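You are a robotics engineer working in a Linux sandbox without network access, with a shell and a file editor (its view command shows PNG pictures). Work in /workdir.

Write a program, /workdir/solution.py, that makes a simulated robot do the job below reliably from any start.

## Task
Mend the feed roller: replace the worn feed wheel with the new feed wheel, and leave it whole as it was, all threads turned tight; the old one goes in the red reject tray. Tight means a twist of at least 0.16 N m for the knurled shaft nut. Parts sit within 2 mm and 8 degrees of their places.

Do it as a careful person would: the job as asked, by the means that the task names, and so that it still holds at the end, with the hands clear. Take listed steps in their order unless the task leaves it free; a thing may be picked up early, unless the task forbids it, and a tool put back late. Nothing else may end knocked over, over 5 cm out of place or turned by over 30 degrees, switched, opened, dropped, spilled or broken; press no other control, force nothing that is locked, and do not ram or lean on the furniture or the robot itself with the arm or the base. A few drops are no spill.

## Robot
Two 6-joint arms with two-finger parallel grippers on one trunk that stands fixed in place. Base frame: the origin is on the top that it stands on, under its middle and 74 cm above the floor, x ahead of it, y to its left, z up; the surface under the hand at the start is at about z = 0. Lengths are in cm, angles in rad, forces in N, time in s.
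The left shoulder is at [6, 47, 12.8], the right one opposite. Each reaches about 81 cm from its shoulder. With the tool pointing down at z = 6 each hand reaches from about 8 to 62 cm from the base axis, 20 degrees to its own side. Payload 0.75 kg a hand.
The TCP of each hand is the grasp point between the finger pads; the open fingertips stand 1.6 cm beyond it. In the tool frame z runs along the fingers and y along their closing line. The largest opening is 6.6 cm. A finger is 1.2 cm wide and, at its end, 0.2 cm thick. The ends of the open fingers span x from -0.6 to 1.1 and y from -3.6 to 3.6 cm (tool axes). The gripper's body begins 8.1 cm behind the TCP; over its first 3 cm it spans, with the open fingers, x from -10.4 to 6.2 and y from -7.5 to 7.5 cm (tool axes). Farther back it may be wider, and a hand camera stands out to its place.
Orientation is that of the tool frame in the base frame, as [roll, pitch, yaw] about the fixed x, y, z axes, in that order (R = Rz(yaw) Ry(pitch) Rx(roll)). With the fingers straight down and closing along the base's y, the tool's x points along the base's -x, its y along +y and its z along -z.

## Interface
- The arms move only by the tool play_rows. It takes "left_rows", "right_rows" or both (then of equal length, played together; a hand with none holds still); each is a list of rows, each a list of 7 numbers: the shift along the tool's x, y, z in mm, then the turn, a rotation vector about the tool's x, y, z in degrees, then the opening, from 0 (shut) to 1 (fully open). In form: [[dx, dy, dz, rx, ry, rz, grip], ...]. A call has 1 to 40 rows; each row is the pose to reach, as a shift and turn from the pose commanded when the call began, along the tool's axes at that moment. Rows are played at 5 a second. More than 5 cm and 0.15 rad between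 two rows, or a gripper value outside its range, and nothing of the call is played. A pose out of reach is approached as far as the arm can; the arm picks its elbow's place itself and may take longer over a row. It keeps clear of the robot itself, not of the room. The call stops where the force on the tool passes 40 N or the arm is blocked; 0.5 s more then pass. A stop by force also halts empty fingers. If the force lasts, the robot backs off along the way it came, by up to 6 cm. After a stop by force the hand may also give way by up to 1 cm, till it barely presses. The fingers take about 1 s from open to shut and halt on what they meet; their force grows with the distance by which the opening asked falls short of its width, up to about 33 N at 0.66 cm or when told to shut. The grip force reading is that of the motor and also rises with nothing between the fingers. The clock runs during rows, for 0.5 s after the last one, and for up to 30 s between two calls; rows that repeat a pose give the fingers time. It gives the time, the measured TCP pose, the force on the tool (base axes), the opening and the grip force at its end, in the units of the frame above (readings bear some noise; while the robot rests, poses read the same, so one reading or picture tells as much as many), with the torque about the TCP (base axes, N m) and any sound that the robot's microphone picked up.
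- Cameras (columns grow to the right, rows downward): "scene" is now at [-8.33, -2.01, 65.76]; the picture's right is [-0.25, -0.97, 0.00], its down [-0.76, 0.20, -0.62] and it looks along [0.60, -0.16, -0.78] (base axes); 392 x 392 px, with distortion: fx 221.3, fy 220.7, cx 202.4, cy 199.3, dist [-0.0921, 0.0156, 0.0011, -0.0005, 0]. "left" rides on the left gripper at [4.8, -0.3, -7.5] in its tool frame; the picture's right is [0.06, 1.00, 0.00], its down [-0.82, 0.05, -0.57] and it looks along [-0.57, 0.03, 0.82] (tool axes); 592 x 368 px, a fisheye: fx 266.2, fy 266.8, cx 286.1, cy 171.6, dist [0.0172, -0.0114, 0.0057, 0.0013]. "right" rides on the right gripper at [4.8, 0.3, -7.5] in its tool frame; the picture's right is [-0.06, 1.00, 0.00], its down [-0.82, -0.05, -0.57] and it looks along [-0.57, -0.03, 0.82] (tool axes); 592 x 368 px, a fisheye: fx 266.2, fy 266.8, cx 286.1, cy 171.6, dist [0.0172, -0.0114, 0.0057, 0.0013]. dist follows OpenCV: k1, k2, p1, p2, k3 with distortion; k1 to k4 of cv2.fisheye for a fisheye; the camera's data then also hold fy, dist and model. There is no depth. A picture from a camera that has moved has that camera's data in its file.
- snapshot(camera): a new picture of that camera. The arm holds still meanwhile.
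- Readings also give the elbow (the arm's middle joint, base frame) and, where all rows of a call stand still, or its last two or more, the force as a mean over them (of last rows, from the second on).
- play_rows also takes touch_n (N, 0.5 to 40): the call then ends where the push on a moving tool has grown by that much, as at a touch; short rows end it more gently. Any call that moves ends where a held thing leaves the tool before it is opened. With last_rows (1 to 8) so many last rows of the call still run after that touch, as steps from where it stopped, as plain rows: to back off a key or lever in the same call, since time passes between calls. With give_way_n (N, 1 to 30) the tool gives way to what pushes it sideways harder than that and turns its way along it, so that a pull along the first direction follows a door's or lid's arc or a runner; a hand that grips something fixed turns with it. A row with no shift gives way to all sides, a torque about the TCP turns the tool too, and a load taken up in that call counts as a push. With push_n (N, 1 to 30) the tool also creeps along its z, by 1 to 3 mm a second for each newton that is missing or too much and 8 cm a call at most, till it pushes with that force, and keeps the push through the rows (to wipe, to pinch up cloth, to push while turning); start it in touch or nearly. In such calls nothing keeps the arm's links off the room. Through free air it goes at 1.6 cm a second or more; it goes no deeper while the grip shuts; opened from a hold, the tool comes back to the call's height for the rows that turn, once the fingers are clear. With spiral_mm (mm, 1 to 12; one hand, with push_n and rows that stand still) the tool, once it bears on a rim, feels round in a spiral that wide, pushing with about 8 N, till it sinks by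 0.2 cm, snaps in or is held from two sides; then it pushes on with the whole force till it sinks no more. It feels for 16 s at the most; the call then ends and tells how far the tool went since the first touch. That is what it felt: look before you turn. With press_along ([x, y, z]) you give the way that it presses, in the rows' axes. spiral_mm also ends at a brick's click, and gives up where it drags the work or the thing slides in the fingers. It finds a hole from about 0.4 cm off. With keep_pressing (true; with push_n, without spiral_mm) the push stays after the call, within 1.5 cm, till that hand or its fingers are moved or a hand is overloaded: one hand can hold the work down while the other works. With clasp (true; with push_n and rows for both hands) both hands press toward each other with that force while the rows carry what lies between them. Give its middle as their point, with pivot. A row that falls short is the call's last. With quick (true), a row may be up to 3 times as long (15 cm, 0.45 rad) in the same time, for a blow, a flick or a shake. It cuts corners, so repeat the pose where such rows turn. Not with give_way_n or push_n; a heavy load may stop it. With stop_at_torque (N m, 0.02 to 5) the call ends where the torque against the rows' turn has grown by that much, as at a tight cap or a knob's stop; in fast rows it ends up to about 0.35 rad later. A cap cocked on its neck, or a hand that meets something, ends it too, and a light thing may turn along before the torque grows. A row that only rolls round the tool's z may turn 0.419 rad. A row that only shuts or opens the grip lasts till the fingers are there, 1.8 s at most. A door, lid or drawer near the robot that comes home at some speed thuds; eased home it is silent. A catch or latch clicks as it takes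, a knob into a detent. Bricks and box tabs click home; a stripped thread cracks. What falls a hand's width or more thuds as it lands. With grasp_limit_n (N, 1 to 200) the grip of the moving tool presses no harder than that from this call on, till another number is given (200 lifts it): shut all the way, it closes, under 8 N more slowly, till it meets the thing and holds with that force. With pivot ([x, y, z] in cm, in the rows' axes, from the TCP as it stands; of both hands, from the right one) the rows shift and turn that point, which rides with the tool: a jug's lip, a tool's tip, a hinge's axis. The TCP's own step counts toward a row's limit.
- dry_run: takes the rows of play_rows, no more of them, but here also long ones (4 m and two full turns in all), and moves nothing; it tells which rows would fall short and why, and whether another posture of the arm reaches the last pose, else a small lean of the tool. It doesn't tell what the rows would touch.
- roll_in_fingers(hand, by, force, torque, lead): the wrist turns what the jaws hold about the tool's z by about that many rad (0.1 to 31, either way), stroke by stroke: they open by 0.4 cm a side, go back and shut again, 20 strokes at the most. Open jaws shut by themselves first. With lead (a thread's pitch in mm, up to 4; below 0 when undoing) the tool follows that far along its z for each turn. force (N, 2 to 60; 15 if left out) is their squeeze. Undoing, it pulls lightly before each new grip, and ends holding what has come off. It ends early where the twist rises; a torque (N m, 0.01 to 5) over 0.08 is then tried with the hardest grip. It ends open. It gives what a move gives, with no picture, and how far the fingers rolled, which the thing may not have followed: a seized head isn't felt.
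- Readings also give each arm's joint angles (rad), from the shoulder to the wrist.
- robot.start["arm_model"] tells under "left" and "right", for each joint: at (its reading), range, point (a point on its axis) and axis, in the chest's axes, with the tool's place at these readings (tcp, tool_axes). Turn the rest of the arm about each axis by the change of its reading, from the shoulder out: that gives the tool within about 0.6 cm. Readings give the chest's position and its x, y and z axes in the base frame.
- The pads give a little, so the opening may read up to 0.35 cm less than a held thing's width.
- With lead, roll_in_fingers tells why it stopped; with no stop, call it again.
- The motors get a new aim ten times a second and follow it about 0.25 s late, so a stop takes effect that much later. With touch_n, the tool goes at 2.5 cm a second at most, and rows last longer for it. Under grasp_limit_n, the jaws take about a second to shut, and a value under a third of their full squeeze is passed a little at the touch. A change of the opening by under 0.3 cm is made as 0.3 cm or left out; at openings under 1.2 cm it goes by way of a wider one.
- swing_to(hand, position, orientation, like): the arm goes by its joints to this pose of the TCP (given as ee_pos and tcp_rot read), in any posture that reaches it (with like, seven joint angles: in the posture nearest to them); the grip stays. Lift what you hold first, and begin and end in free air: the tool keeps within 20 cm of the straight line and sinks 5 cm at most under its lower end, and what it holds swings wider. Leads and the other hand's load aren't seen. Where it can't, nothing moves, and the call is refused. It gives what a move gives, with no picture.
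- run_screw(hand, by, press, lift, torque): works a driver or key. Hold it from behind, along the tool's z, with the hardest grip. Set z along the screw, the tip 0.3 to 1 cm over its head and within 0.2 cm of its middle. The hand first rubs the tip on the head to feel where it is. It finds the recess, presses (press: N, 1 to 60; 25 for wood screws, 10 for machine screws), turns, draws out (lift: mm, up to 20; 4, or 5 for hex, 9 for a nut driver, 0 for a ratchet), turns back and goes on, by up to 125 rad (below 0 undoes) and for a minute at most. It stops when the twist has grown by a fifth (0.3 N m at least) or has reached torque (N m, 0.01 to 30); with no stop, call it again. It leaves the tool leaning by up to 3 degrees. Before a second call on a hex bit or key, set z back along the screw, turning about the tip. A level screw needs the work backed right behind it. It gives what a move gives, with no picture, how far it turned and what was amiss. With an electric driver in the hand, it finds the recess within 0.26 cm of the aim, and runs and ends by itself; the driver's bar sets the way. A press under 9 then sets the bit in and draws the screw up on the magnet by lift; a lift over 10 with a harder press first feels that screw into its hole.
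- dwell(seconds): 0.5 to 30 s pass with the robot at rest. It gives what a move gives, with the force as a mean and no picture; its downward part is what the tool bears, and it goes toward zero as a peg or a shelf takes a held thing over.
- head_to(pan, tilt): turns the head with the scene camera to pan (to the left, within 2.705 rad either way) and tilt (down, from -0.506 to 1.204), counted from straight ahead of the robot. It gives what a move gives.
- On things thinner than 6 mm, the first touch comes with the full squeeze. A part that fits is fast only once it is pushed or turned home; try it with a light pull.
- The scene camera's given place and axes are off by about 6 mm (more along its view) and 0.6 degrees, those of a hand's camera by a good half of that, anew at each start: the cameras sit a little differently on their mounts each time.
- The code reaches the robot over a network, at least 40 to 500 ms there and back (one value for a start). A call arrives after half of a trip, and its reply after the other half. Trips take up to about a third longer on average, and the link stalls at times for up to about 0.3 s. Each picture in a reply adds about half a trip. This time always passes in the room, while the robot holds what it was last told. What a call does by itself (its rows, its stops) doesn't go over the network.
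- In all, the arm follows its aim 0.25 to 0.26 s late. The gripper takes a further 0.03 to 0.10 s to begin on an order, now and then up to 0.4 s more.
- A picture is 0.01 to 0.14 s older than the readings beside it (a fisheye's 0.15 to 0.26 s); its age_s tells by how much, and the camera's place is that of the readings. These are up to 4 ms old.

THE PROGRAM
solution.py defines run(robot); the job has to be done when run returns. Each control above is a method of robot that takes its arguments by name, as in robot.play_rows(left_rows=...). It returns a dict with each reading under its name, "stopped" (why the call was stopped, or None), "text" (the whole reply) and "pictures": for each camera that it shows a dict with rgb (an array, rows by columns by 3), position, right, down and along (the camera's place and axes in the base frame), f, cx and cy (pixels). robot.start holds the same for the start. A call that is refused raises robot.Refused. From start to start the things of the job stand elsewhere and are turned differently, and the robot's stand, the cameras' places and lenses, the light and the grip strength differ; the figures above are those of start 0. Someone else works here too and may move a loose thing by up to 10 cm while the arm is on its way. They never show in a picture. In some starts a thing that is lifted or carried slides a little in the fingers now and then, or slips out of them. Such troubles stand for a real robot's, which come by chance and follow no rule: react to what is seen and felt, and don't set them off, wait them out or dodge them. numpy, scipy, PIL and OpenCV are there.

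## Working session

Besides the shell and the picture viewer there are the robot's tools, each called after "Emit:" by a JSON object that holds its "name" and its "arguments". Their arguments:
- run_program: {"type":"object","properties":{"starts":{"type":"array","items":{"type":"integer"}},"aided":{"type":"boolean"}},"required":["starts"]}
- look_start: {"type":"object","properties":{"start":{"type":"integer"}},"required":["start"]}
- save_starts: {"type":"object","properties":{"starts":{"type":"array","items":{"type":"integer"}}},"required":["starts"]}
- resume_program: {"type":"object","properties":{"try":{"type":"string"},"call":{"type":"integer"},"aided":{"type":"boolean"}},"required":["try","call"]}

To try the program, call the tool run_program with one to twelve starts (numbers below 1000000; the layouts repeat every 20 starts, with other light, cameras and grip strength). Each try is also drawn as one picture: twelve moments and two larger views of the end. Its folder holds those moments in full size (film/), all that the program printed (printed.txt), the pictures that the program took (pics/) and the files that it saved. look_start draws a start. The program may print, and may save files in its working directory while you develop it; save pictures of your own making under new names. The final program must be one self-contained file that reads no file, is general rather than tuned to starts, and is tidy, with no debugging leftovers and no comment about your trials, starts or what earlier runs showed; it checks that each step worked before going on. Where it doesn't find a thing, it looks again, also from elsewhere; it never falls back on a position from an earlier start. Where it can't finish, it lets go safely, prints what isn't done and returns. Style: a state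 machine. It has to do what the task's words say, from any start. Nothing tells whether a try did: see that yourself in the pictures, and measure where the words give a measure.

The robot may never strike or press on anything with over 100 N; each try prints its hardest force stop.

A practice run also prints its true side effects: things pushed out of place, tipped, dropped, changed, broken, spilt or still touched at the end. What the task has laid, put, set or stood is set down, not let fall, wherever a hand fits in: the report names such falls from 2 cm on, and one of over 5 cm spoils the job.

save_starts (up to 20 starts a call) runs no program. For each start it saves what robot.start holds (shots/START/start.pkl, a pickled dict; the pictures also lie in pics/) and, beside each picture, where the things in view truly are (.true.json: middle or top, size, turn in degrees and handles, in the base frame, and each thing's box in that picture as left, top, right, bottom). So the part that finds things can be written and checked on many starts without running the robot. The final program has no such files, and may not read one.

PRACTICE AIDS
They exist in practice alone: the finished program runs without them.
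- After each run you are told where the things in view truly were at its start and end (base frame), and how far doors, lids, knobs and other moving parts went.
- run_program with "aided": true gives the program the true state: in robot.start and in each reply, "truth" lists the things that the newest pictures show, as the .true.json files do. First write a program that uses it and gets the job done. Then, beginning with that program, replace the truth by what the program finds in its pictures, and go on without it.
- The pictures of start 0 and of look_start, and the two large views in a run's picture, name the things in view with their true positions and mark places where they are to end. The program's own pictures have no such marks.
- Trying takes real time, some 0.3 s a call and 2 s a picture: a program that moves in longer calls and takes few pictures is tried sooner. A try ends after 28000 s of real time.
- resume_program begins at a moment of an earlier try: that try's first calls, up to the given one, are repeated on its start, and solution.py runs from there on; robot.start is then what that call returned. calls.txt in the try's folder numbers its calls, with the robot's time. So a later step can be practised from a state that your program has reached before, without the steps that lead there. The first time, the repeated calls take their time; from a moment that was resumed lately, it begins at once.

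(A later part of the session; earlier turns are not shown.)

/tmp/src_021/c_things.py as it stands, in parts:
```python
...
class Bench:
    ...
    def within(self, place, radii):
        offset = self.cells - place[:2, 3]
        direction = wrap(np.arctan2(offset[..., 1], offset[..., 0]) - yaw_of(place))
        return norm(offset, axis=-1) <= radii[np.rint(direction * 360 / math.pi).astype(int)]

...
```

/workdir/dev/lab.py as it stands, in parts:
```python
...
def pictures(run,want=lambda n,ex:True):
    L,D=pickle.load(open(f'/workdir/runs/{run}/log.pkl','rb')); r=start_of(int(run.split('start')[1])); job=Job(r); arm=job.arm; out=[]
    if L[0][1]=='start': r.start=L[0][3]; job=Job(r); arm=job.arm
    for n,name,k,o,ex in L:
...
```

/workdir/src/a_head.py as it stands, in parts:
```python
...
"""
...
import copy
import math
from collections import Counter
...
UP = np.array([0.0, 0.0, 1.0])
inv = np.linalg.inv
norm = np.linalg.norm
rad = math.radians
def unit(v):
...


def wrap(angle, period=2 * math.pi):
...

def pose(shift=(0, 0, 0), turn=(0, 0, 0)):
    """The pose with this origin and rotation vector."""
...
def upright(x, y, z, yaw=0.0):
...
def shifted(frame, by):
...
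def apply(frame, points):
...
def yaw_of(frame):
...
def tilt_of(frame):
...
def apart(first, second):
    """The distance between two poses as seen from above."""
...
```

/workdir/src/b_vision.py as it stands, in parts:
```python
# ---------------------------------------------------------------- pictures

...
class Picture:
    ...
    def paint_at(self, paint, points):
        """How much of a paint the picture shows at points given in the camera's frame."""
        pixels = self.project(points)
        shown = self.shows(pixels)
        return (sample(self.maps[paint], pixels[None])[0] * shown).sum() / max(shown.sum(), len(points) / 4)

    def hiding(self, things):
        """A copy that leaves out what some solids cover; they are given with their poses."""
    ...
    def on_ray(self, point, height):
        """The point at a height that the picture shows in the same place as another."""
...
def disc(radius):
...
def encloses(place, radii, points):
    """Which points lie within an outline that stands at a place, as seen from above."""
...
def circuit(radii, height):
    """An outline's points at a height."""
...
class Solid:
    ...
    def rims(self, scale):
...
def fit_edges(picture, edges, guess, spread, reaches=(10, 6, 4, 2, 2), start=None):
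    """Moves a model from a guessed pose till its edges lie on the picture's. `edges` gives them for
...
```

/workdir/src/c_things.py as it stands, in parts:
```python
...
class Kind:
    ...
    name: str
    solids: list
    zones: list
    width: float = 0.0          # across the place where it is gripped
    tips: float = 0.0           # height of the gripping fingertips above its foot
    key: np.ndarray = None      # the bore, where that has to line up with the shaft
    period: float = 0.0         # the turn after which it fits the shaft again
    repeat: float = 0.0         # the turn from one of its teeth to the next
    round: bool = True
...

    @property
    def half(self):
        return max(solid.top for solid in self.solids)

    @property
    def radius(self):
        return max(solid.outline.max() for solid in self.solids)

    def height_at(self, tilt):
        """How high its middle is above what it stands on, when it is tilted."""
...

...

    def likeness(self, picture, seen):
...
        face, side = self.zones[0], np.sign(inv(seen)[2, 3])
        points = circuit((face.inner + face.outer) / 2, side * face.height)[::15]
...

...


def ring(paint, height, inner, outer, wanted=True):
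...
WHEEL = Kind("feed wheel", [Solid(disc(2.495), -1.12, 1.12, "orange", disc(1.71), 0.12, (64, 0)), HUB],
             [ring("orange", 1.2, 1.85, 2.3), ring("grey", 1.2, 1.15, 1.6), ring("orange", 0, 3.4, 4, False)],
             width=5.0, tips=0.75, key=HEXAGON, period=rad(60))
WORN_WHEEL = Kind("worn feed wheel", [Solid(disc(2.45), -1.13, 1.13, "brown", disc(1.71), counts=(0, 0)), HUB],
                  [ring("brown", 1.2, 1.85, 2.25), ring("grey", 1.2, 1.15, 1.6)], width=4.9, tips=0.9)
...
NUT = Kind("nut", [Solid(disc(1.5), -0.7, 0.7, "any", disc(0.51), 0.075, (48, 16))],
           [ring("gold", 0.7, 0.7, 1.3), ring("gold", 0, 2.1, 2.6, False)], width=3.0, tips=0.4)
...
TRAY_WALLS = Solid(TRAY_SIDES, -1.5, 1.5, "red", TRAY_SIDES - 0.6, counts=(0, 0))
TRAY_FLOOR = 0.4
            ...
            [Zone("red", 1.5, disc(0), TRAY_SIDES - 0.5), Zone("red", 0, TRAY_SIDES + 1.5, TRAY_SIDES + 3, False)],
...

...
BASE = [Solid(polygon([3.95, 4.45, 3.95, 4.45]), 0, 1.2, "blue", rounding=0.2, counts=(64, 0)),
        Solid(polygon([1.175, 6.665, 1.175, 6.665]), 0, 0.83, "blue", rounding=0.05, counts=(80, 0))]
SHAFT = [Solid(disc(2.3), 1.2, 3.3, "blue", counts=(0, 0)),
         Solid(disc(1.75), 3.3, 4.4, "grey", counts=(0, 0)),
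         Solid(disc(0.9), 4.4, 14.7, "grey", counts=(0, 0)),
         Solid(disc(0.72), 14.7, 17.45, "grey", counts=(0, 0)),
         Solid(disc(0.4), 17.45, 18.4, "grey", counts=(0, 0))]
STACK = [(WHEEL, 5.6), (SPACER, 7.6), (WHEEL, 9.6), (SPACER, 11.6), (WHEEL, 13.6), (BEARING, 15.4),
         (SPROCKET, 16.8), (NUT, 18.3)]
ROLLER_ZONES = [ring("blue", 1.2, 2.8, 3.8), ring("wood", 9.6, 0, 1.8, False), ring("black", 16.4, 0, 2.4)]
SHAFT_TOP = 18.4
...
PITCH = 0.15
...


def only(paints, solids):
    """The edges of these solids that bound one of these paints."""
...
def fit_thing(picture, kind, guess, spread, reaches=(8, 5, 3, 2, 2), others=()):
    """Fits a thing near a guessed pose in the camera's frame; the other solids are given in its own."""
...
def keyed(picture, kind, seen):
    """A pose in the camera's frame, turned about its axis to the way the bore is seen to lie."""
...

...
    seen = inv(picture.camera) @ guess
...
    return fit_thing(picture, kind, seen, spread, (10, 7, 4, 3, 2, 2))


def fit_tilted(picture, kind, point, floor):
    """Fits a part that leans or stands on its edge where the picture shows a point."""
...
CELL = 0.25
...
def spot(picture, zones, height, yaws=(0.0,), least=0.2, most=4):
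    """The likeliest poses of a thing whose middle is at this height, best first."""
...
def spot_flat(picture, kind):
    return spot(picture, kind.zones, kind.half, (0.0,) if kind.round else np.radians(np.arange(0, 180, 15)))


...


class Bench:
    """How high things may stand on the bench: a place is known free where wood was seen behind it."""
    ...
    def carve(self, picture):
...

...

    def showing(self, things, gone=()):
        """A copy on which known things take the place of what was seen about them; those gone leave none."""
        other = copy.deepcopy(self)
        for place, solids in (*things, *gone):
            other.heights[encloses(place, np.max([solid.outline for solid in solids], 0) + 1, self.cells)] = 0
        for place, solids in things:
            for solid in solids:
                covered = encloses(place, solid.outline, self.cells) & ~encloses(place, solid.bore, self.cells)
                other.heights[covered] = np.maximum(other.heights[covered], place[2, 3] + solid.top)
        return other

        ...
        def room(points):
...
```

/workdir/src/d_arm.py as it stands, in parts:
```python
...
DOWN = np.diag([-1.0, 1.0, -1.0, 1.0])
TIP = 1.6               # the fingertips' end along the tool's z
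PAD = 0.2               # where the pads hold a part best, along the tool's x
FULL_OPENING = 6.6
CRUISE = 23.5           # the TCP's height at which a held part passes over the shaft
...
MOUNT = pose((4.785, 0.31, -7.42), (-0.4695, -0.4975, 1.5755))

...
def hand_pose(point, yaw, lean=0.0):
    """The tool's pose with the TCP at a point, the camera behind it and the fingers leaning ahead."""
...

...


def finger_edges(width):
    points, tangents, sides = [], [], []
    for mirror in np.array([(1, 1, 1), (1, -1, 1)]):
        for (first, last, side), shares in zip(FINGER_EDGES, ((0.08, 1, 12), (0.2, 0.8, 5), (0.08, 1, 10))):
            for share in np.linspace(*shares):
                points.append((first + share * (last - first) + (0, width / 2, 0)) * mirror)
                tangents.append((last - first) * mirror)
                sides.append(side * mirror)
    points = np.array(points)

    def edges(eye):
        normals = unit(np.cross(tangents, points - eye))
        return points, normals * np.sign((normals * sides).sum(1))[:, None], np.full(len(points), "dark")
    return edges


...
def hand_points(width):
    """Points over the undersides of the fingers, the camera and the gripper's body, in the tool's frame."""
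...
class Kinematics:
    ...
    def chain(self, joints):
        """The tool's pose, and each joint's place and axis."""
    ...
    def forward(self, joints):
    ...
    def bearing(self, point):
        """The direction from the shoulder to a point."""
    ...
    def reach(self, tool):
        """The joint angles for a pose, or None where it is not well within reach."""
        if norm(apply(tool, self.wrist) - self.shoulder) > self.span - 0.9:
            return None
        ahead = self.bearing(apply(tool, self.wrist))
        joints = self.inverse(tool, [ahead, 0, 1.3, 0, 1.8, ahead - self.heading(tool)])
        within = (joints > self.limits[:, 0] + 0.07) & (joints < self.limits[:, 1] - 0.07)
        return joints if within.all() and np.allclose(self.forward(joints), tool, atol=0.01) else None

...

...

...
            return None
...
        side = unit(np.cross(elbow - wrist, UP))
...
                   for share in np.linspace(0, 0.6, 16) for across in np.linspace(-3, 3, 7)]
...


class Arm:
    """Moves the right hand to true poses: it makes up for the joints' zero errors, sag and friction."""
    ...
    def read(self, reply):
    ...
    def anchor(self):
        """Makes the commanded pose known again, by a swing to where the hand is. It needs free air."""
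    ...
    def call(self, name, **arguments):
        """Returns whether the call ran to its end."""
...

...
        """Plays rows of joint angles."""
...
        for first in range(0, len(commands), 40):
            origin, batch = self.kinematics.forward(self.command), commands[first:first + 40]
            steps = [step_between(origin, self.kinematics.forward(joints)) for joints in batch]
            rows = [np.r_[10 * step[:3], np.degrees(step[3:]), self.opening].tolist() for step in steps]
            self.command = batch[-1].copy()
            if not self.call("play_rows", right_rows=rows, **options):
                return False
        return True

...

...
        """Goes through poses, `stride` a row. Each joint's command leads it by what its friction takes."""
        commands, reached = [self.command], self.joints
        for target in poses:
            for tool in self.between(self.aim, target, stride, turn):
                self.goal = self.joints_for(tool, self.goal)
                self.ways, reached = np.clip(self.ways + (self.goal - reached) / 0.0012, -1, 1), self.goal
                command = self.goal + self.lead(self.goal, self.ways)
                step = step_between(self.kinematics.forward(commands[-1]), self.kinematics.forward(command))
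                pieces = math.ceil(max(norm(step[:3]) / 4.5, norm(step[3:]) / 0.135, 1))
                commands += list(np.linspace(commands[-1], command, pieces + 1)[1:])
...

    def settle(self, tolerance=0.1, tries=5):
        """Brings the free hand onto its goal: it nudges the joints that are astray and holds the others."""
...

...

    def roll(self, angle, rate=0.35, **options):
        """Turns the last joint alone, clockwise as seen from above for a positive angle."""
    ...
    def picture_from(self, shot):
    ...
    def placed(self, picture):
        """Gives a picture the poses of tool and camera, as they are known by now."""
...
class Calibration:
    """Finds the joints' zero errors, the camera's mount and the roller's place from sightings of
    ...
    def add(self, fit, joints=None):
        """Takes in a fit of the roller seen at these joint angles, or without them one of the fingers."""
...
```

```bash
cd /workdir
python3 - <<'EOF'
import re
def sub(path, old, new):
    s = open(path).read(); assert s.count(old) == 1, (path, old, s.count(old)); open(path, 'w').write(s.replace(old, new))

sub('src/a_head.py', "import copy\n", "import contextlib\nimport copy\n")
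sub('src/b_vision.py', "[0] * shown).sum() / max(shown.sum(), 1)", "[0] * shown).sum() / max(shown.sum(), len(points) / 4)")
sub('src/c_things.py', '''    def likeness(self, picture, seen):
        """How well the colours agree with a pose in the camera's frame: the face's paint, and no bare bench."""
        face, side = self.zones[0], np.sign(inv(seen)[2, 3])
        points = circuit((face.inner + face.outer) / 2, side * face.height)[::15]
        covered = 1 - picture.paint_at("wood", apply(seen, self.solids[0].rims(0.82)))
        return min(1.0, 1.5 * picture.paint_at(face.paint, apply(seen, points))) * covered**2
''', '''    def absence(self, picture, seen):
        """How much bare bench a picture shows where it would be at a pose in the camera's frame."""
        return picture.paint_at("wood", apply(seen, self.solids[0].rims(0.82)))

    def likeness(self, picture, seen):
        """How well the colours agree with such a pose."""
        face, side = self.zones[0], np.sign(inv(seen)[2, 3])
        points = circuit((face.inner + face.outer) / 2, side * face.height)[::15]
        return min(1.0, 1.5 * picture.paint_at(face.paint, apply(seen, points))) * (1 - self.absence(picture, seen))**2

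    def best_of(self, picture, fits):
        """The best of some fits as a pose in the base frame, or None if none of them convinces."""
        fits = [fit for fit in fits if fit.support > 0.45 and fit.count >= 14 and (self.round or fit.share > 0.5)
                and self.likeness(picture, fit.pose) > 0.3]
        return picture.camera @ max(fits, key=lambda fit: fit.count * fit.support).pose if fits else None
''')
sub('src/c_things.py', '''SHAFT_TOP = 18.4
STEPS = (17.45, 15.85, 14.75)       # where the shaft widens: to its flats, to round and to hexagonal
''', '''SHAFT_TOP = 18.4
STEPS = (SHAFT_TOP, 17.45, 15.85, 14.75)    # the tops of the shaft's thread, flats, round and hexagon
''')
sub('src/c_things.py', '''def fit_flat(picture, kind, guess):
    """Fits a thing that lies flat near a guessed pose in the base frame."""
    seen = inv(picture.camera) @ guess
    spread = (0.6, 0.6, 0.004 * norm(seen[:3, 3]) + 0.05, 0.008, 0.008)
    return fit_thing(picture, kind, seen, spread, (10, 7, 4, 3, 2, 2))
''', '''def fit_near(picture, kind, guess):
    """Fits a thing near a guessed pose in the base frame; one that lies flat is kept so."""
    seen = inv(picture.camera) @ guess
    flat = (0.6, 0.6, 0.004 * norm(seen[:3, 3]) + 0.05, 0.008, 0.008)
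    spread = flat if tilt_of(guess) < FLAT else (0.4, 0.4, 0.4, 0.1, 0.1)
    return fit_thing(picture, kind, seen, spread, (10, 7, 4, 3, 2, 2))
''')
sub('src/c_things.py', "PITCH = 0.15\n", "PITCH = 0.15\nFLAT = rad(6)       # the greatest tilt of a thing that counts as lying flat\n")
sub('src/c_things.py', '''(0.0,) if kind.round else np.radians(np.arange(0, 180, 15)))
''', '''(0.0,) if kind.round else np.radians(np.arange(0, 180, 15)))


def spot_lumps(picture, kind):
    """Places where something no bigger than a part has bare bench about it."""
    zones = [ring("wood", 0, 0, 0.8 * kind.radius, False), ring("wood", 0, kind.radius + 1, kind.radius + 2)]
    return spot(picture, zones, kind.half, least=0.3, most=3)
''')
sub('src/d_arm.py', "FULL_OPENING = 6.6\n", "FULL_OPENING = 6.6\nCRUISE = 23.5           # the TCP's height at which a held part passes over the shaft\nHIGH = 32.0             # and that at which it passes over everything\n")
sub('src/d_arm.py', '''def finger_edges(width):''', '''def grasp_pose(kind, place, yaw, lean=0.0):
    """The tool's pose with the pads on either side of a part, and the fingertips clear of what it stands on."""
    spare = kind.height_at(tilt_of(place)) - kind.tips - 0.6 * abs(math.sin(lean))
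    return hand_pose(place[:3, 3], yaw, lean) @ pose((-PAD, 0, min(spare, 0.8) / math.cos(lean) - TIP))


def finger_edges(width):''')
sub('src/d_arm.py', '''        return joints if within.all() and np.allclose(self.forward(joints), tool, atol=0.01) else None
''', '''        return joints if within.all() and np.allclose(self.forward(joints), tool, atol=0.01) else None

    def above(self, tool, by):
        """A pose that much higher than another, drawn toward the shoulder as far as reach demands."""
        raised, inward = shifted(tool, by * UP), unit((self.shoulder - tool[:3, 3]) * (1, 1, 0))
        drawn = (shifted(raised, distance * inward) for distance in range(25))
        return next((other for other in drawn if self.reach(other) is not None), raised)

    def overhead(self, tool):
        return self.above(tool, max(0.0, CRUISE - tool[2, 3]))

    def sweep(self, tool, width):
        """Points under the hand and the forearm at a pose and on the way down to it; None if it is out of reach."""
        joints = self.reach(tool)
        if joints is None:
            return None
        way, hand = (self.overhead(tool) - tool)[:3, 3], apply(tool, hand_points(width))
        elbow, wrist = self.chain(joints)[1][[2, 4]]
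        side = unit(np.cross(elbow - wrist, UP))
        forearm = [wrist + share * (elbow - wrist) + across * side - 3.2 * UP
                   for share in np.linspace(0, 0.6, 16) for across in np.linspace(-3, 3, 7)]
        return np.vstack([forearm] + [hand + share * way for share in np.linspace(0, 1, 4 if way[:2].any() else 1)])
''')
sub('src/d_arm.py', '''    def grip(self, opening):
        self.opening = opening
        return self.call("play_rows", right_rows=[[0, 0, 0, 0, 0, 0, opening]] * 2)
''', '''    def grip(self, width):
        self.opening = min(1.0, width / FULL_OPENING)
        return self.call("play_rows", right_rows=[[0, 0, 0, 0, 0, 0, self.opening]] * 2)
''')
sub('src/d_arm.py', '''    def play(self, commands, opening=None, **options):
        """Plays rows of joint angles."""
        self.opening = self.opening if opening is None else opening
''', '''    def play(self, commands, width=None, **options):
        """Plays rows of joint angles."""
        self.opening = self.opening if width is None else min(1.0, width / FULL_OPENING)
''')
sub('src/d_arm.py', "def move(self, *poses, stride=2.5, turn=0.11, opening=None, **options):", "def move(self, *poses, stride=2.5, turn=0.11, **options):")
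sub('src/d_arm.py', "return self.play(commands[1:], opening, **options)", "return self.play(commands[1:], **options)")
EOF
cat > src/e_scene.py <<'EOF'

# ---------------------------------------------------------------- what is known of the workplace


class Setback(Exception):
    """A step did not work."""


class Where(Enum):
    SEATED = auto()     # in its place on the shaft
    HANGING = auto()    # on the shaft, but not home
    HAND = auto()
    BENCH = auto()      # flat on the bench
    ASTRAY = auto()     # leaning, on its edge or on something else
    TRAY = auto()
    LOST = auto()       # to be looked for, first where it was last


@dataclass(eq=False)
class Thing:
    kind: Kind
    where: Where
    seat: float = None          # the height of its middle on the shaft
    place: np.ndarray = None

    def __str__(self):
        return "the " + self.kind.name

    @property
    def lying(self):
        return self.where in (Where.BENCH, Where.ASTRAY, Where.TRAY)


class Scene:
    """Keeps track of the roller, its parts, the tray and the free bench, from the hand's pictures."""

    def __init__(self, arm):
        self.arm = arm
        self.calibration = Calibration(arm)
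        self.bench = Bench()
        self.stack = [Thing(kind, Where.SEATED, seat) for kind, seat in STACK]
        self.worn = Thing(WORN_WHEEL, Where.LOST)
        self.tray = Thing(TRAY, Where.LOST)
        self.things = [self.tray, self.worn, *self.stack]
        self.tight = True

    @property
    def roller(self):
        return self.calibration.roller

    def on_shaft(self, height):
        return self.roller @ upright(0, 0, height)

    def column(self):
        """The shaft's solids and those of the parts that are seated on it."""
        return SHAFT + [solid.raised(part.seat) for part in self.things if part.where is Where.SEATED
                        for solid in part.kind.solids]

    def lying_parts(self, apart_from=None):
        return [(part.place, part.kind.solids) for part in self.things
                if part.lying and part not in (self.tray, apart_from)]

    def in_tray(self, place):
        return self.tray.lying and encloses(self.tray.place, TRAY_WALLS.bore, place[:3, 3])

    def floor_under(self, place):
        floors = [solid.top for solid in BASE if encloses(self.roller, solid.outline, place[:3, 3])]
        return TRAY_FLOOR if self.in_tray(place) else max(floors, default=0.0)

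    # ------------------------------------------------------------ the roller

    def sight_fingers(self, picture):
        """Fits the open fingers in a picture and takes the fit into the calibration."""
        bare = copy.copy(picture)
        bare.hidden = 0 * picture.hidden
        fit = fit_edges(bare, finger_edges(picture.width), inv(self.arm.mount),
                        (0.35, 0.35, 0.45, 0.006, 0.006, 0.006), (24, 20, 14, 8, 5, 3, 2))
        if fit.support > 0.75:
            self.calibration.add(fit)

    def find_roller(self, pictures):
        """Begins the calibration with the picture that shows the roller best, and tells whether one does."""
        self.calibration = calibration = Calibration(self.arm)
        for picture in pictures:
            self.sight_fingers(picture)
        edges = only(("blue", "orange"), BASE + self.column())
        fits = [(fit_edges(picture, edges, inv(picture.camera) @ place @ upright(0, 0, 0, yaw),
                           (1.5, 1.5, 1.5, 0.05, 0.05, 0.2), (14, 10, 6, 4, 2, 2)), picture)
                for picture in map(self.arm.placed, pictures)
                for place in spot(picture, ROLLER_ZONES, 0, least=0.1, most=2)
                for yaw in np.radians(np.arange(-90, 90, 30))]
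        fits = [(fit, picture) for fit, picture in fits if fit.support > 0.4 and fit.count > 35]
        if fits:
            fit, picture = max(fits, key=lambda entry: entry[0].count * entry[0].support)
            found = picture.camera @ fit.pose
            calibration.origin = upright(*found[:2, 3], 0, yaw_of(found))
            calibration.add(fit, picture.joints)
        return bool(fits)

    def sight_roller(self, picture, reaches=(4, 3, 2)):
        """Fits the roller in a picture and takes the fit into the calibration."""
        guess, solids = inv(picture.camera) @ self.roller, BASE + self.column()
        spread = np.array([1, 1, 1, 0.03, 0.03, 0.04]) * reaches[0] / 16
        fit = fit_edges(picture, only(("blue", "orange"), solids), guess, spread, reaches)
        fit = fit_edges(picture, only(("blue", "orange", "any"), solids), guess, spread, (2, 2), fit.pose)
        seen = fit.support > 0.4 and fit.count > 30
        if seen:
            self.calibration.add(fit, picture.joints)
        return seen

    def find_worn(self, pictures):
        """Finds the wheel whose tread has lost its colour; the new wheel then takes its place in the stack."""
        def orange(picture, seat):
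            towards = unit((picture.camera - self.roller)[:3, 3] * (1, 1, 0))
            tread = circuit(disc(2.45), seat - 0.2)
            points = self.roller[:3, 3] + tread[tread @ towards > 2]
            return picture.paint_at("orange", apply(inv(picture.camera), points))
        shown = {wheel: np.mean([orange(self.arm.placed(picture), wheel.seat) for picture in pictures])
                 for wheel in self.stack if wheel.kind is WHEEL}
        spare = min(shown, key=shown.get)
        if shown[spare] > 0.5 * np.median(list(shown.values())):
            raise Setback("no wheel on the roller looks worn")
        spare.where, self.worn.where, self.worn.seat = Where.LOST, Where.SEATED, spare.seat
        for part in self.things:
            if part.where is Where.SEATED:
                part.place = self.on_shaft(part.seat)

    def find_on_shaft(self, picture, part):
        """Looks for a part at its seat and on the steps of the shaft, and tells whether it is there."""
        kind = part.kind
        self.sight_roller(picture)
        self.arm.placed(picture)
        fits = [fit_thing(picture, kind, inv(picture.camera) @ self.on_shaft(height), (0.1, 0.1, 0.3, 0.03, 0.03),
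                          others=[solid.raised(-height) for solid in SHAFT])
                for height in [part.seat] + [level + kind.half for level in STEPS if level > part.seat]]
        found = kind.best_of(picture, fits)
        if found is None:
            return False
        home = abs(found[2, 3] - part.seat) < 0.35 and (self.tight or kind is not NUT)
        part.place = self.on_shaft(part.seat if home else found[2, 3])
        part.where = Where.SEATED if home else Where.HANGING
        return True

    # ------------------------------------------------------------ the loose things

    def take_in(self, picture):
        """Maps the bench that a picture shows, and notes which things are no longer where they lay."""
        self.bench.carve(picture)
        for thing in self.things:
            if thing.lying and thing.kind.absence(picture, inv(picture.camera) @ thing.place) > thing.kind.gone:
                thing.where = Where.LOST

    def without_others(self, picture, thing):
        return picture.hiding([(self.roller, self.column()), *self.lying_parts(thing)])

    def leads(self, picture, thing):
        """The places within reach where a picture may show a thing, the likeliest first."""
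        picture, kind = self.without_others(picture, thing), thing.kind
        places = spot_flat(picture, kind) + (spot_lumps(picture, kind) if kind.round else [])
        return [place for place in places if 9 < norm((place[:3, 3] - self.arm.kinematics.shoulder)[:2]) < 76]

    def guess(self, pictures, thing):
        """Notes where some pictures show a thing best, as the place to look for it."""
        fits = [(fit_near(picture, thing.kind, lead), picture) for picture in pictures
                for lead in spot_flat(self.without_others(picture, thing), thing.kind)]
        if fits:
            fit, picture = max(fits, key=lambda entry: entry[0].count * entry[0].support)
            thing.place = picture.camera @ fit.pose

    def recognise(self, picture, thing, near):
        """Looks for a thing about a place, flat or else tilted, and tells whether it is there."""
        kind = thing.kind
        leads = [(lead, self.floor_under(lead)) for lead in self.leads(picture, thing)
                 if apart(lead, near) < kind.radius + 3]
        picture = self.without_others(picture, thing)
        guesses = [upright(*picture.on_ray(lead[:3, 3], floor + kind.half), yaw_of(lead)) for lead, floor in leads]
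        found = kind.best_of(picture, [fit_near(picture, kind, guess) for guess in guesses])
        if found is None and kind.round:
            found = kind.best_of(picture, [fit for lead, floor in leads[:3]
                                           for fit in fit_tilted(picture, kind, lead[:3, 3], floor)])
        return self.note(thing, found)

    def confirm(self, picture, part):
        """Measures a part where it is thought to lie, and tells whether it is there."""
        picture = self.without_others(picture, part)
        return self.note(part, part.kind.best_of(picture, [fit_near(picture, part.kind, part.place)]))

    def note(self, thing, place):
        if place is None:
            thing.where = Where.LOST
            return False
        flat = tilt_of(place) < FLAT
        thing.place = upright(*place[:3, 3], yaw_of(place)) if flat else place
        if thing is self.worn and self.in_tray(place):
            thing.where = Where.TRAY
        else:
            thing.where = Where.BENCH if flat and self.floor_under(place) == 0 else Where.ASTRAY
        return True

    # ------------------------------------------------------------ room for the hand

    def surroundings(self, taken=None):
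        """The bench with the known things on it, but for a part that is to be taken."""
        things = [(self.roller, BASE + self.column()), *self.lying_parts(taken)]
        if self.tray.lying:
            things.append((self.tray.place, [TRAY_WALLS]))
        return self.bench.showing(things, [] if taken is None else [(taken.place, taken.kind.solids)])

    def roomiest(self, options, width, taken=None):
        """Of some poses of the tool, each with its cost, the one with the most room for its cost."""
        gauge, best, score = self.surroundings(taken).gauge(), None, -math.inf
        for cost, tool in sorted(options, key=lambda option: option[0]):
            if Bench.MARGINS[-1] - cost <= score:
                break
            points = self.arm.kinematics.sweep(tool, width)
            if points is not None and gauge(points) - cost > score:
                best, score = tool, gauge(points) - cost
        if best is None:
            raise Setback("the hand has no room")
        return best

    def parking_spots(self):
        """Free spots of the bench with their costs: those near the roller and far from all else cost least."""
        clear = 2 * CELL * ndimage.distance_transform_edt(self.surroundings().heights < 1)[::4, ::4].ravel()
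        points = self.bench.cells[::4, ::4].reshape(-1, 2)
        reach = norm(points - self.arm.kinematics.shoulder[:2], axis=1)
        costs = 0.03 * norm(points - self.roller[:2, 3], axis=1) + 0.12 * np.maximum(0, 6.5 - clear)
        return [(costs[i], points[i]) for i in np.argsort(costs) if clear[i] > 4 and 22 < reach[i] < 50][:60]

    def tray_spots(self):
        return [(0.1 * abs(along), apply(self.tray.place, (0, along, 0))[:2]) for along in (0, -1.5, 1.5)]

EOF
cat > src/f_job.py <<'EOF'

# ---------------------------------------------------------------- the job

GAP = 1.7               # how much wider than a part the fingers open
STROKE = 5.0            # the wrist's turn in one stroke at the nut
NUT_FREE = SHAFT_TOP + NUT.half     # the nut's height as it leaves its thread
TIGHT = 0.30            # the twist to be read at the nut: 0.16 N m, the wrist's friction and a margin
PATIENCE = 8            # how often a step is begun with one thing
TURNS = np.radians(np.arange(-160, 161, 20))
LEANS = np.radians(np.arange(-35, 36, 7))

# Views over the bench: the TCP's distance and direction from the shoulder, and the hand's turn and lean.
OVERVIEWS = [(30, 35, -75, 0), (30, 55, 75, 0), (22, 45, 0, 0), (41, 45, 0, 5),
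             (38, 20, 0, 0), (38, 68, 0, 0), (42, 35, -60, 0), (42, 55, 60, 0)]
# Views of the roller: the TCP's distance from the shaft and its height, and the hand's turn.
ROLLER_VIEWS = [(7, 26, 55), (8, 19, 0), (3, 27, 0), (7, 24, -85), (9, 18, -45), (7, 26, -45), (2, 24, -35)]


class State(Enum):
    FIND_ROLLER = auto()
    CALIBRATE = auto()
    SURVEY = auto()
    CHOOSE = auto()
    SEARCH = auto()
    UNSCREW = auto()
    TAKE_OFF = auto()
    PARK = auto()
    DISCARD = auto()
    FETCH = auto()
    PUT_ON = auto()
    SCREW_ON = auto()
    RUN_DOWN = auto()
    TIGHTEN = auto()
    INSPECT = auto()
    GIVE_UP = auto()
    WITHDRAW = auto()
    DONE = auto()


AFTER_SETBACK = {State.FIND_ROLLER: State.FIND_ROLLER, State.CALIBRATE: State.FIND_ROLLER,
                 State.GIVE_UP: State.WITHDRAW, State.WITHDRAW: State.DONE}


class Job:
    """The state machine. Each state is a method that returns the next; after a setback, CHOOSE starts
    afresh from where the things are known to be."""

    def __init__(self, robot):
        self.arm = Arm(robot)
        self.kinematics = self.arm.kinematics
        self.scene = Scene(self.arm)
        self.home = self.arm.tool
        self.pictures = [self.arm.picture_from(robot.start["pictures"]["right"])]
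        self.state = State.FIND_ROLLER
        self.visits = Counter()
        self.trouble = None     # the last setback
        self.thing = None       # the thing being dealt with
        self.hold = None        # its pose in the tool's frame while it is held
        self.misses = 0         # the setbacks since it was gripped

    def run(self):
        while self.state is not State.DONE:
            self.state = self.step()
        self.report()

    def step(self):
        self.visits[self.state, self.thing] += self.state is not State.CHOOSE
        if self.visits[self.state, self.thing] > PATIENCE:
            return State.GIVE_UP
        try:
            return getattr(self, self.state.name.lower())()
        except (Setback, self.arm.robot.Refused, np.linalg.LinAlgError) as trouble:
            self.trouble = str(trouble)
            self.misses += 1
            return AFTER_SETBACK.get(self.state, State.CHOOSE)

    def report(self):
        undone = [f"{part} is not home on the shaft" for part in self.scene.stack if part.where is not Where.SEATED]
        if self.scene.worn.where is not Where.TRAY:
            undone.append("the worn wheel is not in the reject tray")
        print(f"Not done: {'; '.join(undone)}. Last setback: {self.trouble}." if undone else "The roller is mended.")

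    def favoured_turn(self):
        """The hand's turn to be preferred; it differs each time that a step is begun again."""
        return rad((0, 70, -70, 140, -140)[(self.visits[self.state, self.thing] - 1) % 5])

    # ------------------------------------------------------------ moving and looking

    def move(self, *poses, **options):
        done = self.arm.move(*poses, **options)
        self.check_held()
        return done

    def travel(self, target, width=None):
        """Goes up, across and down to a pose."""
        if self.hold is None and self.arm.opening == 0:
            self.arm.grip(self.arm.width + GAP)
        rise = self.kinematics.overhead(self.arm.aim)
        if not self.arm.anchored and self.move(rise):
            self.arm.anchor()
        if not self.move(rise, self.kinematics.overhead(target), target, width=width):
            raise Setback("the arm was stopped on its way")

    def look(self):
        picture = self.arm.look()
        self.check_held()
        self.scene.take_in(picture)
        return picture

    def look_from(self, view):
        self.travel(view, FULL_OPENING)
        return self.look()

    def overviews(self):
        return [hand_pose(apply(upright(*self.kinematics.shoulder[:2], HIGH, rad(bearing)), (distance, 0, 0)),
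                          rad(bearing + turn), rad(lean)) for distance, bearing, turn, lean in OVERVIEWS]

    def facing(self, place, distance, height, turn):
        """The tool's pose at a distance before a place, with the camera looking toward it."""
        yaw = self.kinematics.bearing(place[:3, 3]) + turn
        return hand_pose(apply(upright(*place[:2, 3], height, yaw), (-distance, 0, 0)), yaw)

    def view_of(self, place, heights):
        """A pose for looking at a place, from as low as there is room for."""
        options = []
        for height in (*heights, CRUISE, HIGH):
            for turn in TURNS:
                wanted = self.facing(place, 6, height, turn)
                tool = self.kinematics.above(wanted, 0)
                if norm((tool[:3, 3] - self.kinematics.shoulder)[:2]) > 16:
                    cost = 0.08 * height + 0.3 * abs(turn - self.favoured_turn()) + 0.1 * apart(tool, wanted)
                    options.append((cost, tool))
        return self.scene.roomiest(options, FULL_OPENING)

    def examine(self, thing, place):
        """Has a close look for a thing at a place, and tells whether it is there."""
        picture = self.look_from(self.view_of(place, (11, 15, 19) if thing.kind.round else ()))
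        return self.scene.recognise(picture, thing, place)

    def examine_shaft(self, part):
        view = self.facing(self.scene.roller, 7, 20, 0.4 * self.favoured_turn() - rad(25))
        return self.scene.find_on_shaft(self.look_from(view), part)

    # ------------------------------------------------------------ holding

    def shut(self):
        self.arm.grip(0)
        if abs(self.arm.width - self.thing.kind.width + 0.12) > 0.3:
            self.thing.where = Where.LOST
            raise Setback(f"{self.thing} was not gripped")

    def begin_hold(self):
        self.hold, self.thing.where, self.misses = inv(self.arm.tool) @ self.thing.place, Where.HAND, 0

    def end_hold(self, where=Where.LOST):
        self.thing.place, self.thing.where, self.hold = self.arm.tool @ self.hold, where, None

    def check_held(self):
        if self.hold is not None and self.arm.width < self.thing.kind.width - 0.6:
            self.end_hold()
            raise Setback(f"{self.thing} slipped from the fingers")

    def measure_hold(self, picture):
        """Finds the part's pose in the fingers anew, as it may have slid, and tells whether that worked."""
        kind, to_camera = self.thing.kind, inv(self.arm.mount)
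        fit = fit_thing(picture, kind, to_camera @ self.hold, (0.3, 0.3, 0.3, 0.03, 0.03))
        for slide in (0.0, 0.5):
            other = fit_thing(picture, kind, to_camera @ shifted(self.hold, slide * UP), (0.4, 0.4, 0.4, 0.1, 0.1),
                              (14, 9, 5, 3, 2, 2))
            fit = other if other.count > 1.1 * fit.count else fit
        if fit.support > 0.5:
            self.hold = self.arm.mount @ keyed(picture, kind, fit.pose)
        return fit.support > 0.5

    def held_well(self):
        return self.misses < 2 and tilt_of(self.hold) < rad(4 if self.thing.kind is NUT else 12)

    def carrying(self, place):
        """The tool's pose that brings the held part to a place."""
        return place @ inv(self.hold)

    def foot(self):
        """The height of the held part's lowest point."""
        place = self.arm.tool @ self.hold
        return place[2, 3] - self.thing.kind.height_at(tilt_of(place))

    # ------------------------------------------------------------ states: finding things

    def find_roller(self):
        first = 4 * ((self.visits[self.state, None] - 1) % 2)
        for view in self.overviews()[first:first + 4]:
            self.travel(view, FULL_OPENING)
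            self.pictures.append(self.arm.look())
        if not self.scene.find_roller(self.pictures):
            raise Setback("the feed roller was not found")
        return State.CALIBRATE

    def calibrate(self):
        """Sights the roller from several sides, and sees which of its wheels is the worn one."""
        seen = []
        for distance, height, turn in ROLLER_VIEWS:
            self.travel(self.facing(self.scene.roller, distance, height, rad(turn)))
            self.pictures.append(self.arm.look())
            if self.scene.sight_roller(self.pictures[-1], (24, 16, 10, 6, 3, 2) if len(seen) < 3 else (10, 6, 3, 2)):
                seen.append(self.pictures[-1])
        if len(seen) < 5:
            raise Setback("the feed roller could not be measured")
        self.scene.find_worn(seen)
        return State.SURVEY

    def survey(self):
        """Maps the bench from the pictures so far, and sees where to look for the tray and the new wheel."""
        for picture in self.pictures:
            self.scene.take_in(self.arm.placed(picture))
        for thing in self.scene.things:
            if thing.where is Where.LOST:
                self.scene.guess(self.pictures, thing)
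        self.pictures = []
        return State.CHOOSE

    def search(self):
        """Looks for a lost thing where it was last, then about that place, then all over the bench."""
        thing, last, views, tried = self.thing, self.thing.place, self.overviews(), []
        if last is not None:
            at_shaft = last[2, 3] > 5 and apart(last, self.scene.roller) < 10
            if at_shaft and self.examine_shaft(thing) or self.examine(thing, last):
                return State.CHOOSE
            views.insert(0, self.view_of(last, ()))
        for view in views:
            for lead in self.scene.leads(self.look_from(view), thing):
                if all(apart(lead, other) > 3 for other in tried):
                    tried.append(lead)
                    if self.examine(thing, lead):
                        return State.CHOOSE
        raise Setback(f"{thing} was not found")

    # ------------------------------------------------------------ states: what comes next

    def due(self):
        """The part whose turn it is: the topmost down to the worn wheel, then the lowest that is missing."""
        scene = self.scene
        if scene.worn.where is Where.SEATED:
            return max((part for part in scene.things if part.where is Where.SEATED), key=lambda part: part.seat)
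        if scene.worn.where is not Where.TRAY:
            return scene.worn
        return next((part for part in scene.stack if part.where is not Where.SEATED), None)

    def choose(self):
        if self.hold is not None:
            if self.thing is not self.due() or not self.held_well():
                return State.PARK
            if self.thing is self.scene.worn:
                return State.DISCARD if self.scene.tray.lying else State.PARK
            return State.SCREW_ON if self.thing.kind is NUT else State.PUT_ON
        amiss = [thing for where in (Where.LOST, Where.HANGING, Where.ASTRAY)
                 for thing in self.scene.things if thing.where is where]
        self.thing = amiss[0] if amiss else self.due()
        if self.thing is None:
            return State.INSPECT
        if self.thing.where is Where.LOST:
            return State.SEARCH
        if self.thing.lying:
            return State.FETCH
        return State.UNSCREW if self.thing.kind is NUT else State.TAKE_OFF

    # ------------------------------------------------------------ states: on the bench

    def fetch(self):
        """Takes a lying part up, across its axis and where the hand has the most room."""
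        part, kind, place = self.thing, self.thing.kind, self.thing.place
        ahead, axis, options = self.kinematics.bearing(place[:3, 3]), place[:3, 2], []
        for yaw in math.atan2(axis[1], axis[0]) + np.radians(np.arange(0, 360, 15)):
            for lean in LEANS:
                tool = grasp_pose(kind, place, yaw, lean)
                if abs(tool[:3, 1] @ axis) < 0.15:
                    turn = wrap(yaw - ahead) - self.favoured_turn()
                    options.append((0.25 * abs(turn) + 3 * tilt_of(inv(tool) @ place), tool))
        part.where = Where.LOST
        grasp = self.scene.roomiest(options, kind.width + GAP, part)
        self.travel(self.kinematics.above(grasp, 6), kind.width + GAP)
        if not self.scene.confirm(self.look(), part):
            raise Setback(f"{part} is no longer where it was")
        grasp = shifted(grasp, (part.place - place)[:3, 3])
        if not self.move(self.kinematics.above(grasp, 3), grasp, stride=0.8, touch_n=20.0):
            part.where = Where.LOST
            raise Setback(f"the hand met something over {part}")
        self.arm.settle(0.08)
        self.shut()
        self.begin_hold()
        self.move(self.kinematics.above(grasp, 3), stride=1.0)
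        return State.CHOOSE

    def standing(self, tool, point):
        """A pose of the tool, shifted so that the held part stands on a point."""
        place = tool @ self.hold
        return shifted(tool, point + self.thing.kind.height_at(tilt_of(place)) * UP - place[:3, 3])

    def hover_over(self, spots, floor, gap):
        """Brings the held part over the best of some spots, and gives the tool's pose that stands it there."""
        options = []
        for cost, spot_point in spots:
            point = np.r_[spot_point, floor]
            for turn in TURNS:
                for lean in LEANS:
                    tool = self.standing(hand_pose(point, self.kinematics.bearing(point) + turn, lean), point)
                    options.append((cost + 0.2 * abs(turn) + 2.5 * tilt_of(tool @ self.hold), tool))
        tool = self.scene.roomiest(options, self.thing.kind.width + gap)
        point = np.r_[(tool @ self.hold)[:2, 3], floor]
        self.travel(self.kinematics.above(tool, 7))
        self.measure_hold(self.look())
        return self.standing(tool, point)

    def set_down(self, tool, floor, gap):
        """Lowers the held part and lets go of it, unless it meets something too soon. Tells whether it did."""
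        if self.move(self.kinematics.above(tool, 4), shifted(tool, 1.2 * UP), stride=1.2, touch_n=20.0):
            self.move(shifted(tool, -0.2 * UP), stride=0.3, touch_n=20.0)
        if self.foot() > floor + 0.6:
            return False
        self.end_hold()
        self.arm.grip(self.arm.width + gap)
        self.move(self.kinematics.above(tool, 4), self.kinematics.above(tool, 6), stride=1.5)
        self.thing.place = upright(*self.thing.place[:2, 3], floor + self.thing.kind.half, yaw_of(self.thing.place))
        self.scene.confirm(self.look(), self.thing)
        return True

    def park(self):
        """Sets the held part down on a free spot of the bench."""
        tool = self.hover_over(self.scene.parking_spots(), 0.0, GAP)
        if not self.set_down(tool, 0.0, GAP):
            self.scene.bench.block(tool)
            raise Setback(f"{self.thing} met something on its way down")
        return State.CHOOSE

    def discard(self):
        """Sets the worn wheel down in the tray."""
        tool = self.hover_over(self.scene.tray_spots(), TRAY_FLOOR, GAP / 2)
        if not self.scene.tray.lying or not self.set_down(tool, TRAY_FLOOR, GAP / 2):
            self.scene.tray.where = Where.LOST
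            raise Setback("the tray is no longer where it was")
        return State.CHOOSE

    # ------------------------------------------------------------ states: at the shaft

    def lift_off(self):
        """Lifts the held part clear of the shaft, or else lets go of it."""
        if not self.move(shifted(self.arm.aim, (SHAFT_TOP + 1 - self.foot()) * UP), stride=0.5):
            if self.foot() < SHAFT_TOP + 0.3:
                self.end_hold()
            raise Setback(f"{self.thing} did not come off the shaft")

    def take_off(self):
        """Takes the topmost part off the shaft."""
        part, kind = self.thing, self.thing.kind
        part.place = self.scene.on_shaft(part.place[2, 3])
        yaw = self.kinematics.bearing(part.place[:3, 3]) + 0.3 * self.favoured_turn() - rad(40)
        grasp = grasp_pose(kind, part.place, yaw)
        self.travel(shifted(grasp, max(2.5, SHAFT_TOP + TIP + 1.5 - grasp[2, 3]) * UP), kind.width + GAP)
        if not self.move(grasp, stride=0.8):
            part.where = Where.LOST
            raise Setback(f"the hand met something over {part}")
        self.arm.settle(0.08)
        self.shut()
        self.begin_hold()
        self.lift_off()
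        return State.CHOOSE

    def lined_up(self, height, turn):
        """The held part's pose on the shaft's axis at which it fits, with the hand turned about so far."""
        place, period = self.scene.on_shaft(height), self.thing.kind.period
        if self.hold[2, 2] > 0:
            self.hold = self.hold @ pose(turn=(math.pi, 0, 0))
        wanted = self.kinematics.bearing(place[:3, 3]) + turn - yaw_of(self.carrying(place) @ DOWN)
        return place @ upright(0, 0, 0, period * round(wanted / period) if period else wanted)

    def hover_over_shaft(self, turn):
        """Brings the held part over the shaft and measures both; gives its pose as it meets the shaft's end."""
        kind = self.thing.kind
        self.travel(self.carrying(self.lined_up(SHAFT_TOP + 1.5 + kind.half, turn)))
        picture = self.look()
        if not self.measure_hold(picture) or not self.held_well():
            raise Setback(f"{self.thing} is not held well")
        self.scene.sight_roller(picture.hiding([(picture.tool @ self.hold, kind.solids)]))
        place = self.lined_up(SHAFT_TOP + kind.half, turn)
        self.move(self.carrying(shifted(place, 0.5 * UP)), stride=0.4)
        return place

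    def pass_step(self, place, level):
        """Lowers the held part past a step of the shaft; where it bears on it, it feels round for the way in."""
        def at(x=0.0, y=0.0, yaw=0.0):
            return self.carrying(shifted(place, (x, y, level - 0.55 - SHAFT_TOP)) @ upright(0, 0, 0, yaw))
        self.move(at(), stride=0.3)
        for radius, twist in ((0.35, rad(5)), (0.5, rad(9))):
            for rows in np.arange(1, 37).reshape(3, 12):
                if self.foot() < level - 0.27:
                    return True
                widths = radius * np.sqrt(rows / 36)
                self.move(*map(at, widths * np.cos(0.9 * rows), widths * np.sin(0.9 * rows),
                               twist * np.sin(rows * math.pi / 2)))
        return self.foot() < level - 0.27

    def put_on(self):
        """Lowers the held part down the shaft onto its seat."""
        part, kind = self.thing, self.thing.kind
        place = self.hover_over_shaft(0.3 * self.favoured_turn() - rad(25))
        if all(self.pass_step(place, level) for level in STEPS if level > part.seat):
            self.move(self.carrying(shifted(place, (part.seat - 0.25 - place[2, 3]) * UP)), stride=0.35)
        if self.foot() > part.seat - kind.half + 0.6:
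            self.lift_off()
            raise Setback(f"{part} did not go down the shaft")
        self.end_hold()
        self.arm.grip(kind.width + GAP)
        self.move(self.kinematics.overhead(self.arm.aim), stride=1.2)
        self.examine_shaft(part)
        return State.CHOOSE

    # ------------------------------------------------------------ states: the nut

    def grip_nut(self, turn):
        """Takes hold of the nut on the shaft anew, on the wrist's axis and with the hand turned so far."""
        arm, place = self.arm, self.scene.on_shaft(self.thing.place[2, 3])
        grasp = grasp_pose(NUT, place, self.kinematics.bearing(place[:3, 3]) + turn) @ pose((PAD, 0, 0))
        if arm.anchored and arm.opening == 0 and apart(arm.tool, grasp) < 1:
            arm.grip(NUT.width + GAP)
            arm.roll(-turn - arm.goal[5], rate=0.4)
        else:
            self.travel(shifted(grasp, 2.5 * UP), NUT.width + GAP)
        self.move(grasp, stride=0.6)
        arm.settle(0.1)
        self.shut()

    def turn_nut(self, angle, **options):
        """Turns the gripped nut, clockwise for a positive angle, and tells whether it turned all the way."""
        before = self.arm.joints[5]
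        done = self.arm.roll(angle, **options)
        height = self.thing.place[2, 3] - PITCH * (self.arm.joints[5] - before) / (2 * math.pi)
        self.thing.place, self.thing.where = self.scene.on_shaft(min(height, NUT_FREE)), Where.HANGING
        return done

    def follows_pull(self):
        """Pulls lightly at the held nut, and tells whether it comes along."""
        before = self.arm.tool
        for lift, least in ((0.6, 0.1), (0.5, 0.4)):
            self.move(shifted(self.arm.aim, lift * UP), stride=0.2)
            if self.arm.tool[2, 3] - before[2, 3] < least:
                self.move(before, stride=0.4)
                return False
        return True

    def unscrew(self):
        """Undoes the nut stroke by stroke, till it follows a light pull."""
        self.scene.tight = False
        for _ in range(12):
            self.grip_nut(-STROKE / 2)
            self.turn_nut(-STROKE, rate=0.3)
            if self.thing.place[2, 3] > NUT_FREE - 0.12:
                self.begin_hold()
                if self.follows_pull():
                    self.lift_off()
                    return State.CHOOSE
                self.thing.where, self.hold = Where.HANGING, None
        self.thing.where = Where.LOST
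        raise Setback("the nut did not come off")

    def screw_on(self):
        """Sets the nut on the shaft's end, and turns it till its thread has caught."""
        pressed = shifted(self.hover_over_shaft(STROKE / 2), -0.3 * UP)
        self.arm.settle(0.07)
        self.move(self.carrying(pressed), stride=0.2)
        self.move(*[self.carrying(pressed @ upright(0, 0, 0, -turn)) for turn in np.linspace(0, STROKE, 41)[1:]],
                  turn=0.13)
        if self.follows_pull():
            raise Setback("the nut's thread did not catch")
        self.end_hold(Where.HANGING)
        self.thing.place = self.scene.on_shaft(NUT_FREE - PITCH * STROKE / (2 * math.pi))
        return State.RUN_DOWN

    def run_down(self):
        """Turns the nut down stroke by stroke, till the twist rises at its seat."""
        nut, binds = self.thing, 0
        while nut.place[2, 3] > nut.seat - 0.4 and binds < 2:
            self.grip_nut(STROKE / 2)
            if not self.turn_nut(STROKE, rate=0.2 if nut.place[2, 3] > nut.seat + 0.2 else 0.13, stop_at_torque=0.12):
                if nut.place[2, 3] < nut.seat + 0.25:
                    return State.TIGHTEN
                binds += 1
        nut.where = Where.LOST
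        raise Setback("the nut did not run down")

    def tighten(self):
        """Turns the nut on in small steps till it is tight, and sees that it sits at its height."""
        if self.arm.joints[5] > 2.0:
            self.grip_nut(0.0)
        twists = [0.0]
        while twists[-1] < TIGHT and len(twists) < 17:
            self.turn_nut(0.05, rate=0.025)
            twists.append(self.arm.twist())
        if twists[-1] < TIGHT and min(twists[-3:]) < 0.75 * TIGHT:
            return State.RUN_DOWN
        self.scene.tight, self.thing.where = True, Where.LOST
        self.examine_shaft(self.thing)
        return State.CHOOSE

    # ------------------------------------------------------------ states: the end

    def inspect(self):
        """Makes sure that the worn wheel still lies in the tray."""
        worn = self.scene.worn
        self.examine(worn, worn.place)
        return State.WITHDRAW if worn.where is Where.TRAY and self.scene.tray.lying else State.CHOOSE

    def give_up(self):
        """Sets down what the hand holds: on a free spot, or else on what is beneath it."""
        if self.hold is not None:
            with contextlib.suppress(Setback):
                self.park()
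        if self.hold is not None:
            self.move(shifted(self.arm.aim, -self.foot() * UP), stride=0.5, touch_n=15.0)
            self.end_hold()
        return State.WITHDRAW

    def withdraw(self):
        self.travel(self.home, FULL_OPENING)
        return State.DONE


def run(robot):
    Job(robot).run()
EOF
python3 - <<'EOF'
def sub(path, old, new):
    s = open(path).read(); assert s.count(old) == 1, (path, old, s.count(old)); open(path, 'w').write(s.replace(old, new))
sub('/workdir/src/c_things.py', "    round: bool = True\n", "    round: bool = True\n    gone: float = 0.6           # the share of bare bench in its place that shows it to be gone\n")
sub('/workdir/src/c_things.py', "            round=False)", "            round=False, gone=0.15)")
sub('/workdir/src/c_things.py', '''    def showing(self, things, gone=()):''', '''    def block(self, place):
        self.heights[encloses(place, disc(4), self.cells)] = 4

    def showing(self, things, gone=()):''')
EOF
awk 'length>120{print FILENAME": "FNR}' src/*.py; wc -l src/*.py; grep -n "toothed(" /tmp/src_021/*.py
```

```text
src/b_vision.py: 226
src/d_arm.py: 101
   76 src/a_head.py
  243 src/b_vision.py
  270 src/c_things.py
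  341 src/d_arm.py
  232 src/e_scene.py
  527 src/f_job.py
 1689 total
/tmp/src_021/c_things.py:42:def toothed(count, root, tip):
/tmp/src_021/c_things.py:65:SPROCKET = Kind("sprocket", [Solid(toothed(14, 2.33, 2.76), -0.8, -0.35, "dark", DOUBLE_D, counts=(150, 0)),
```

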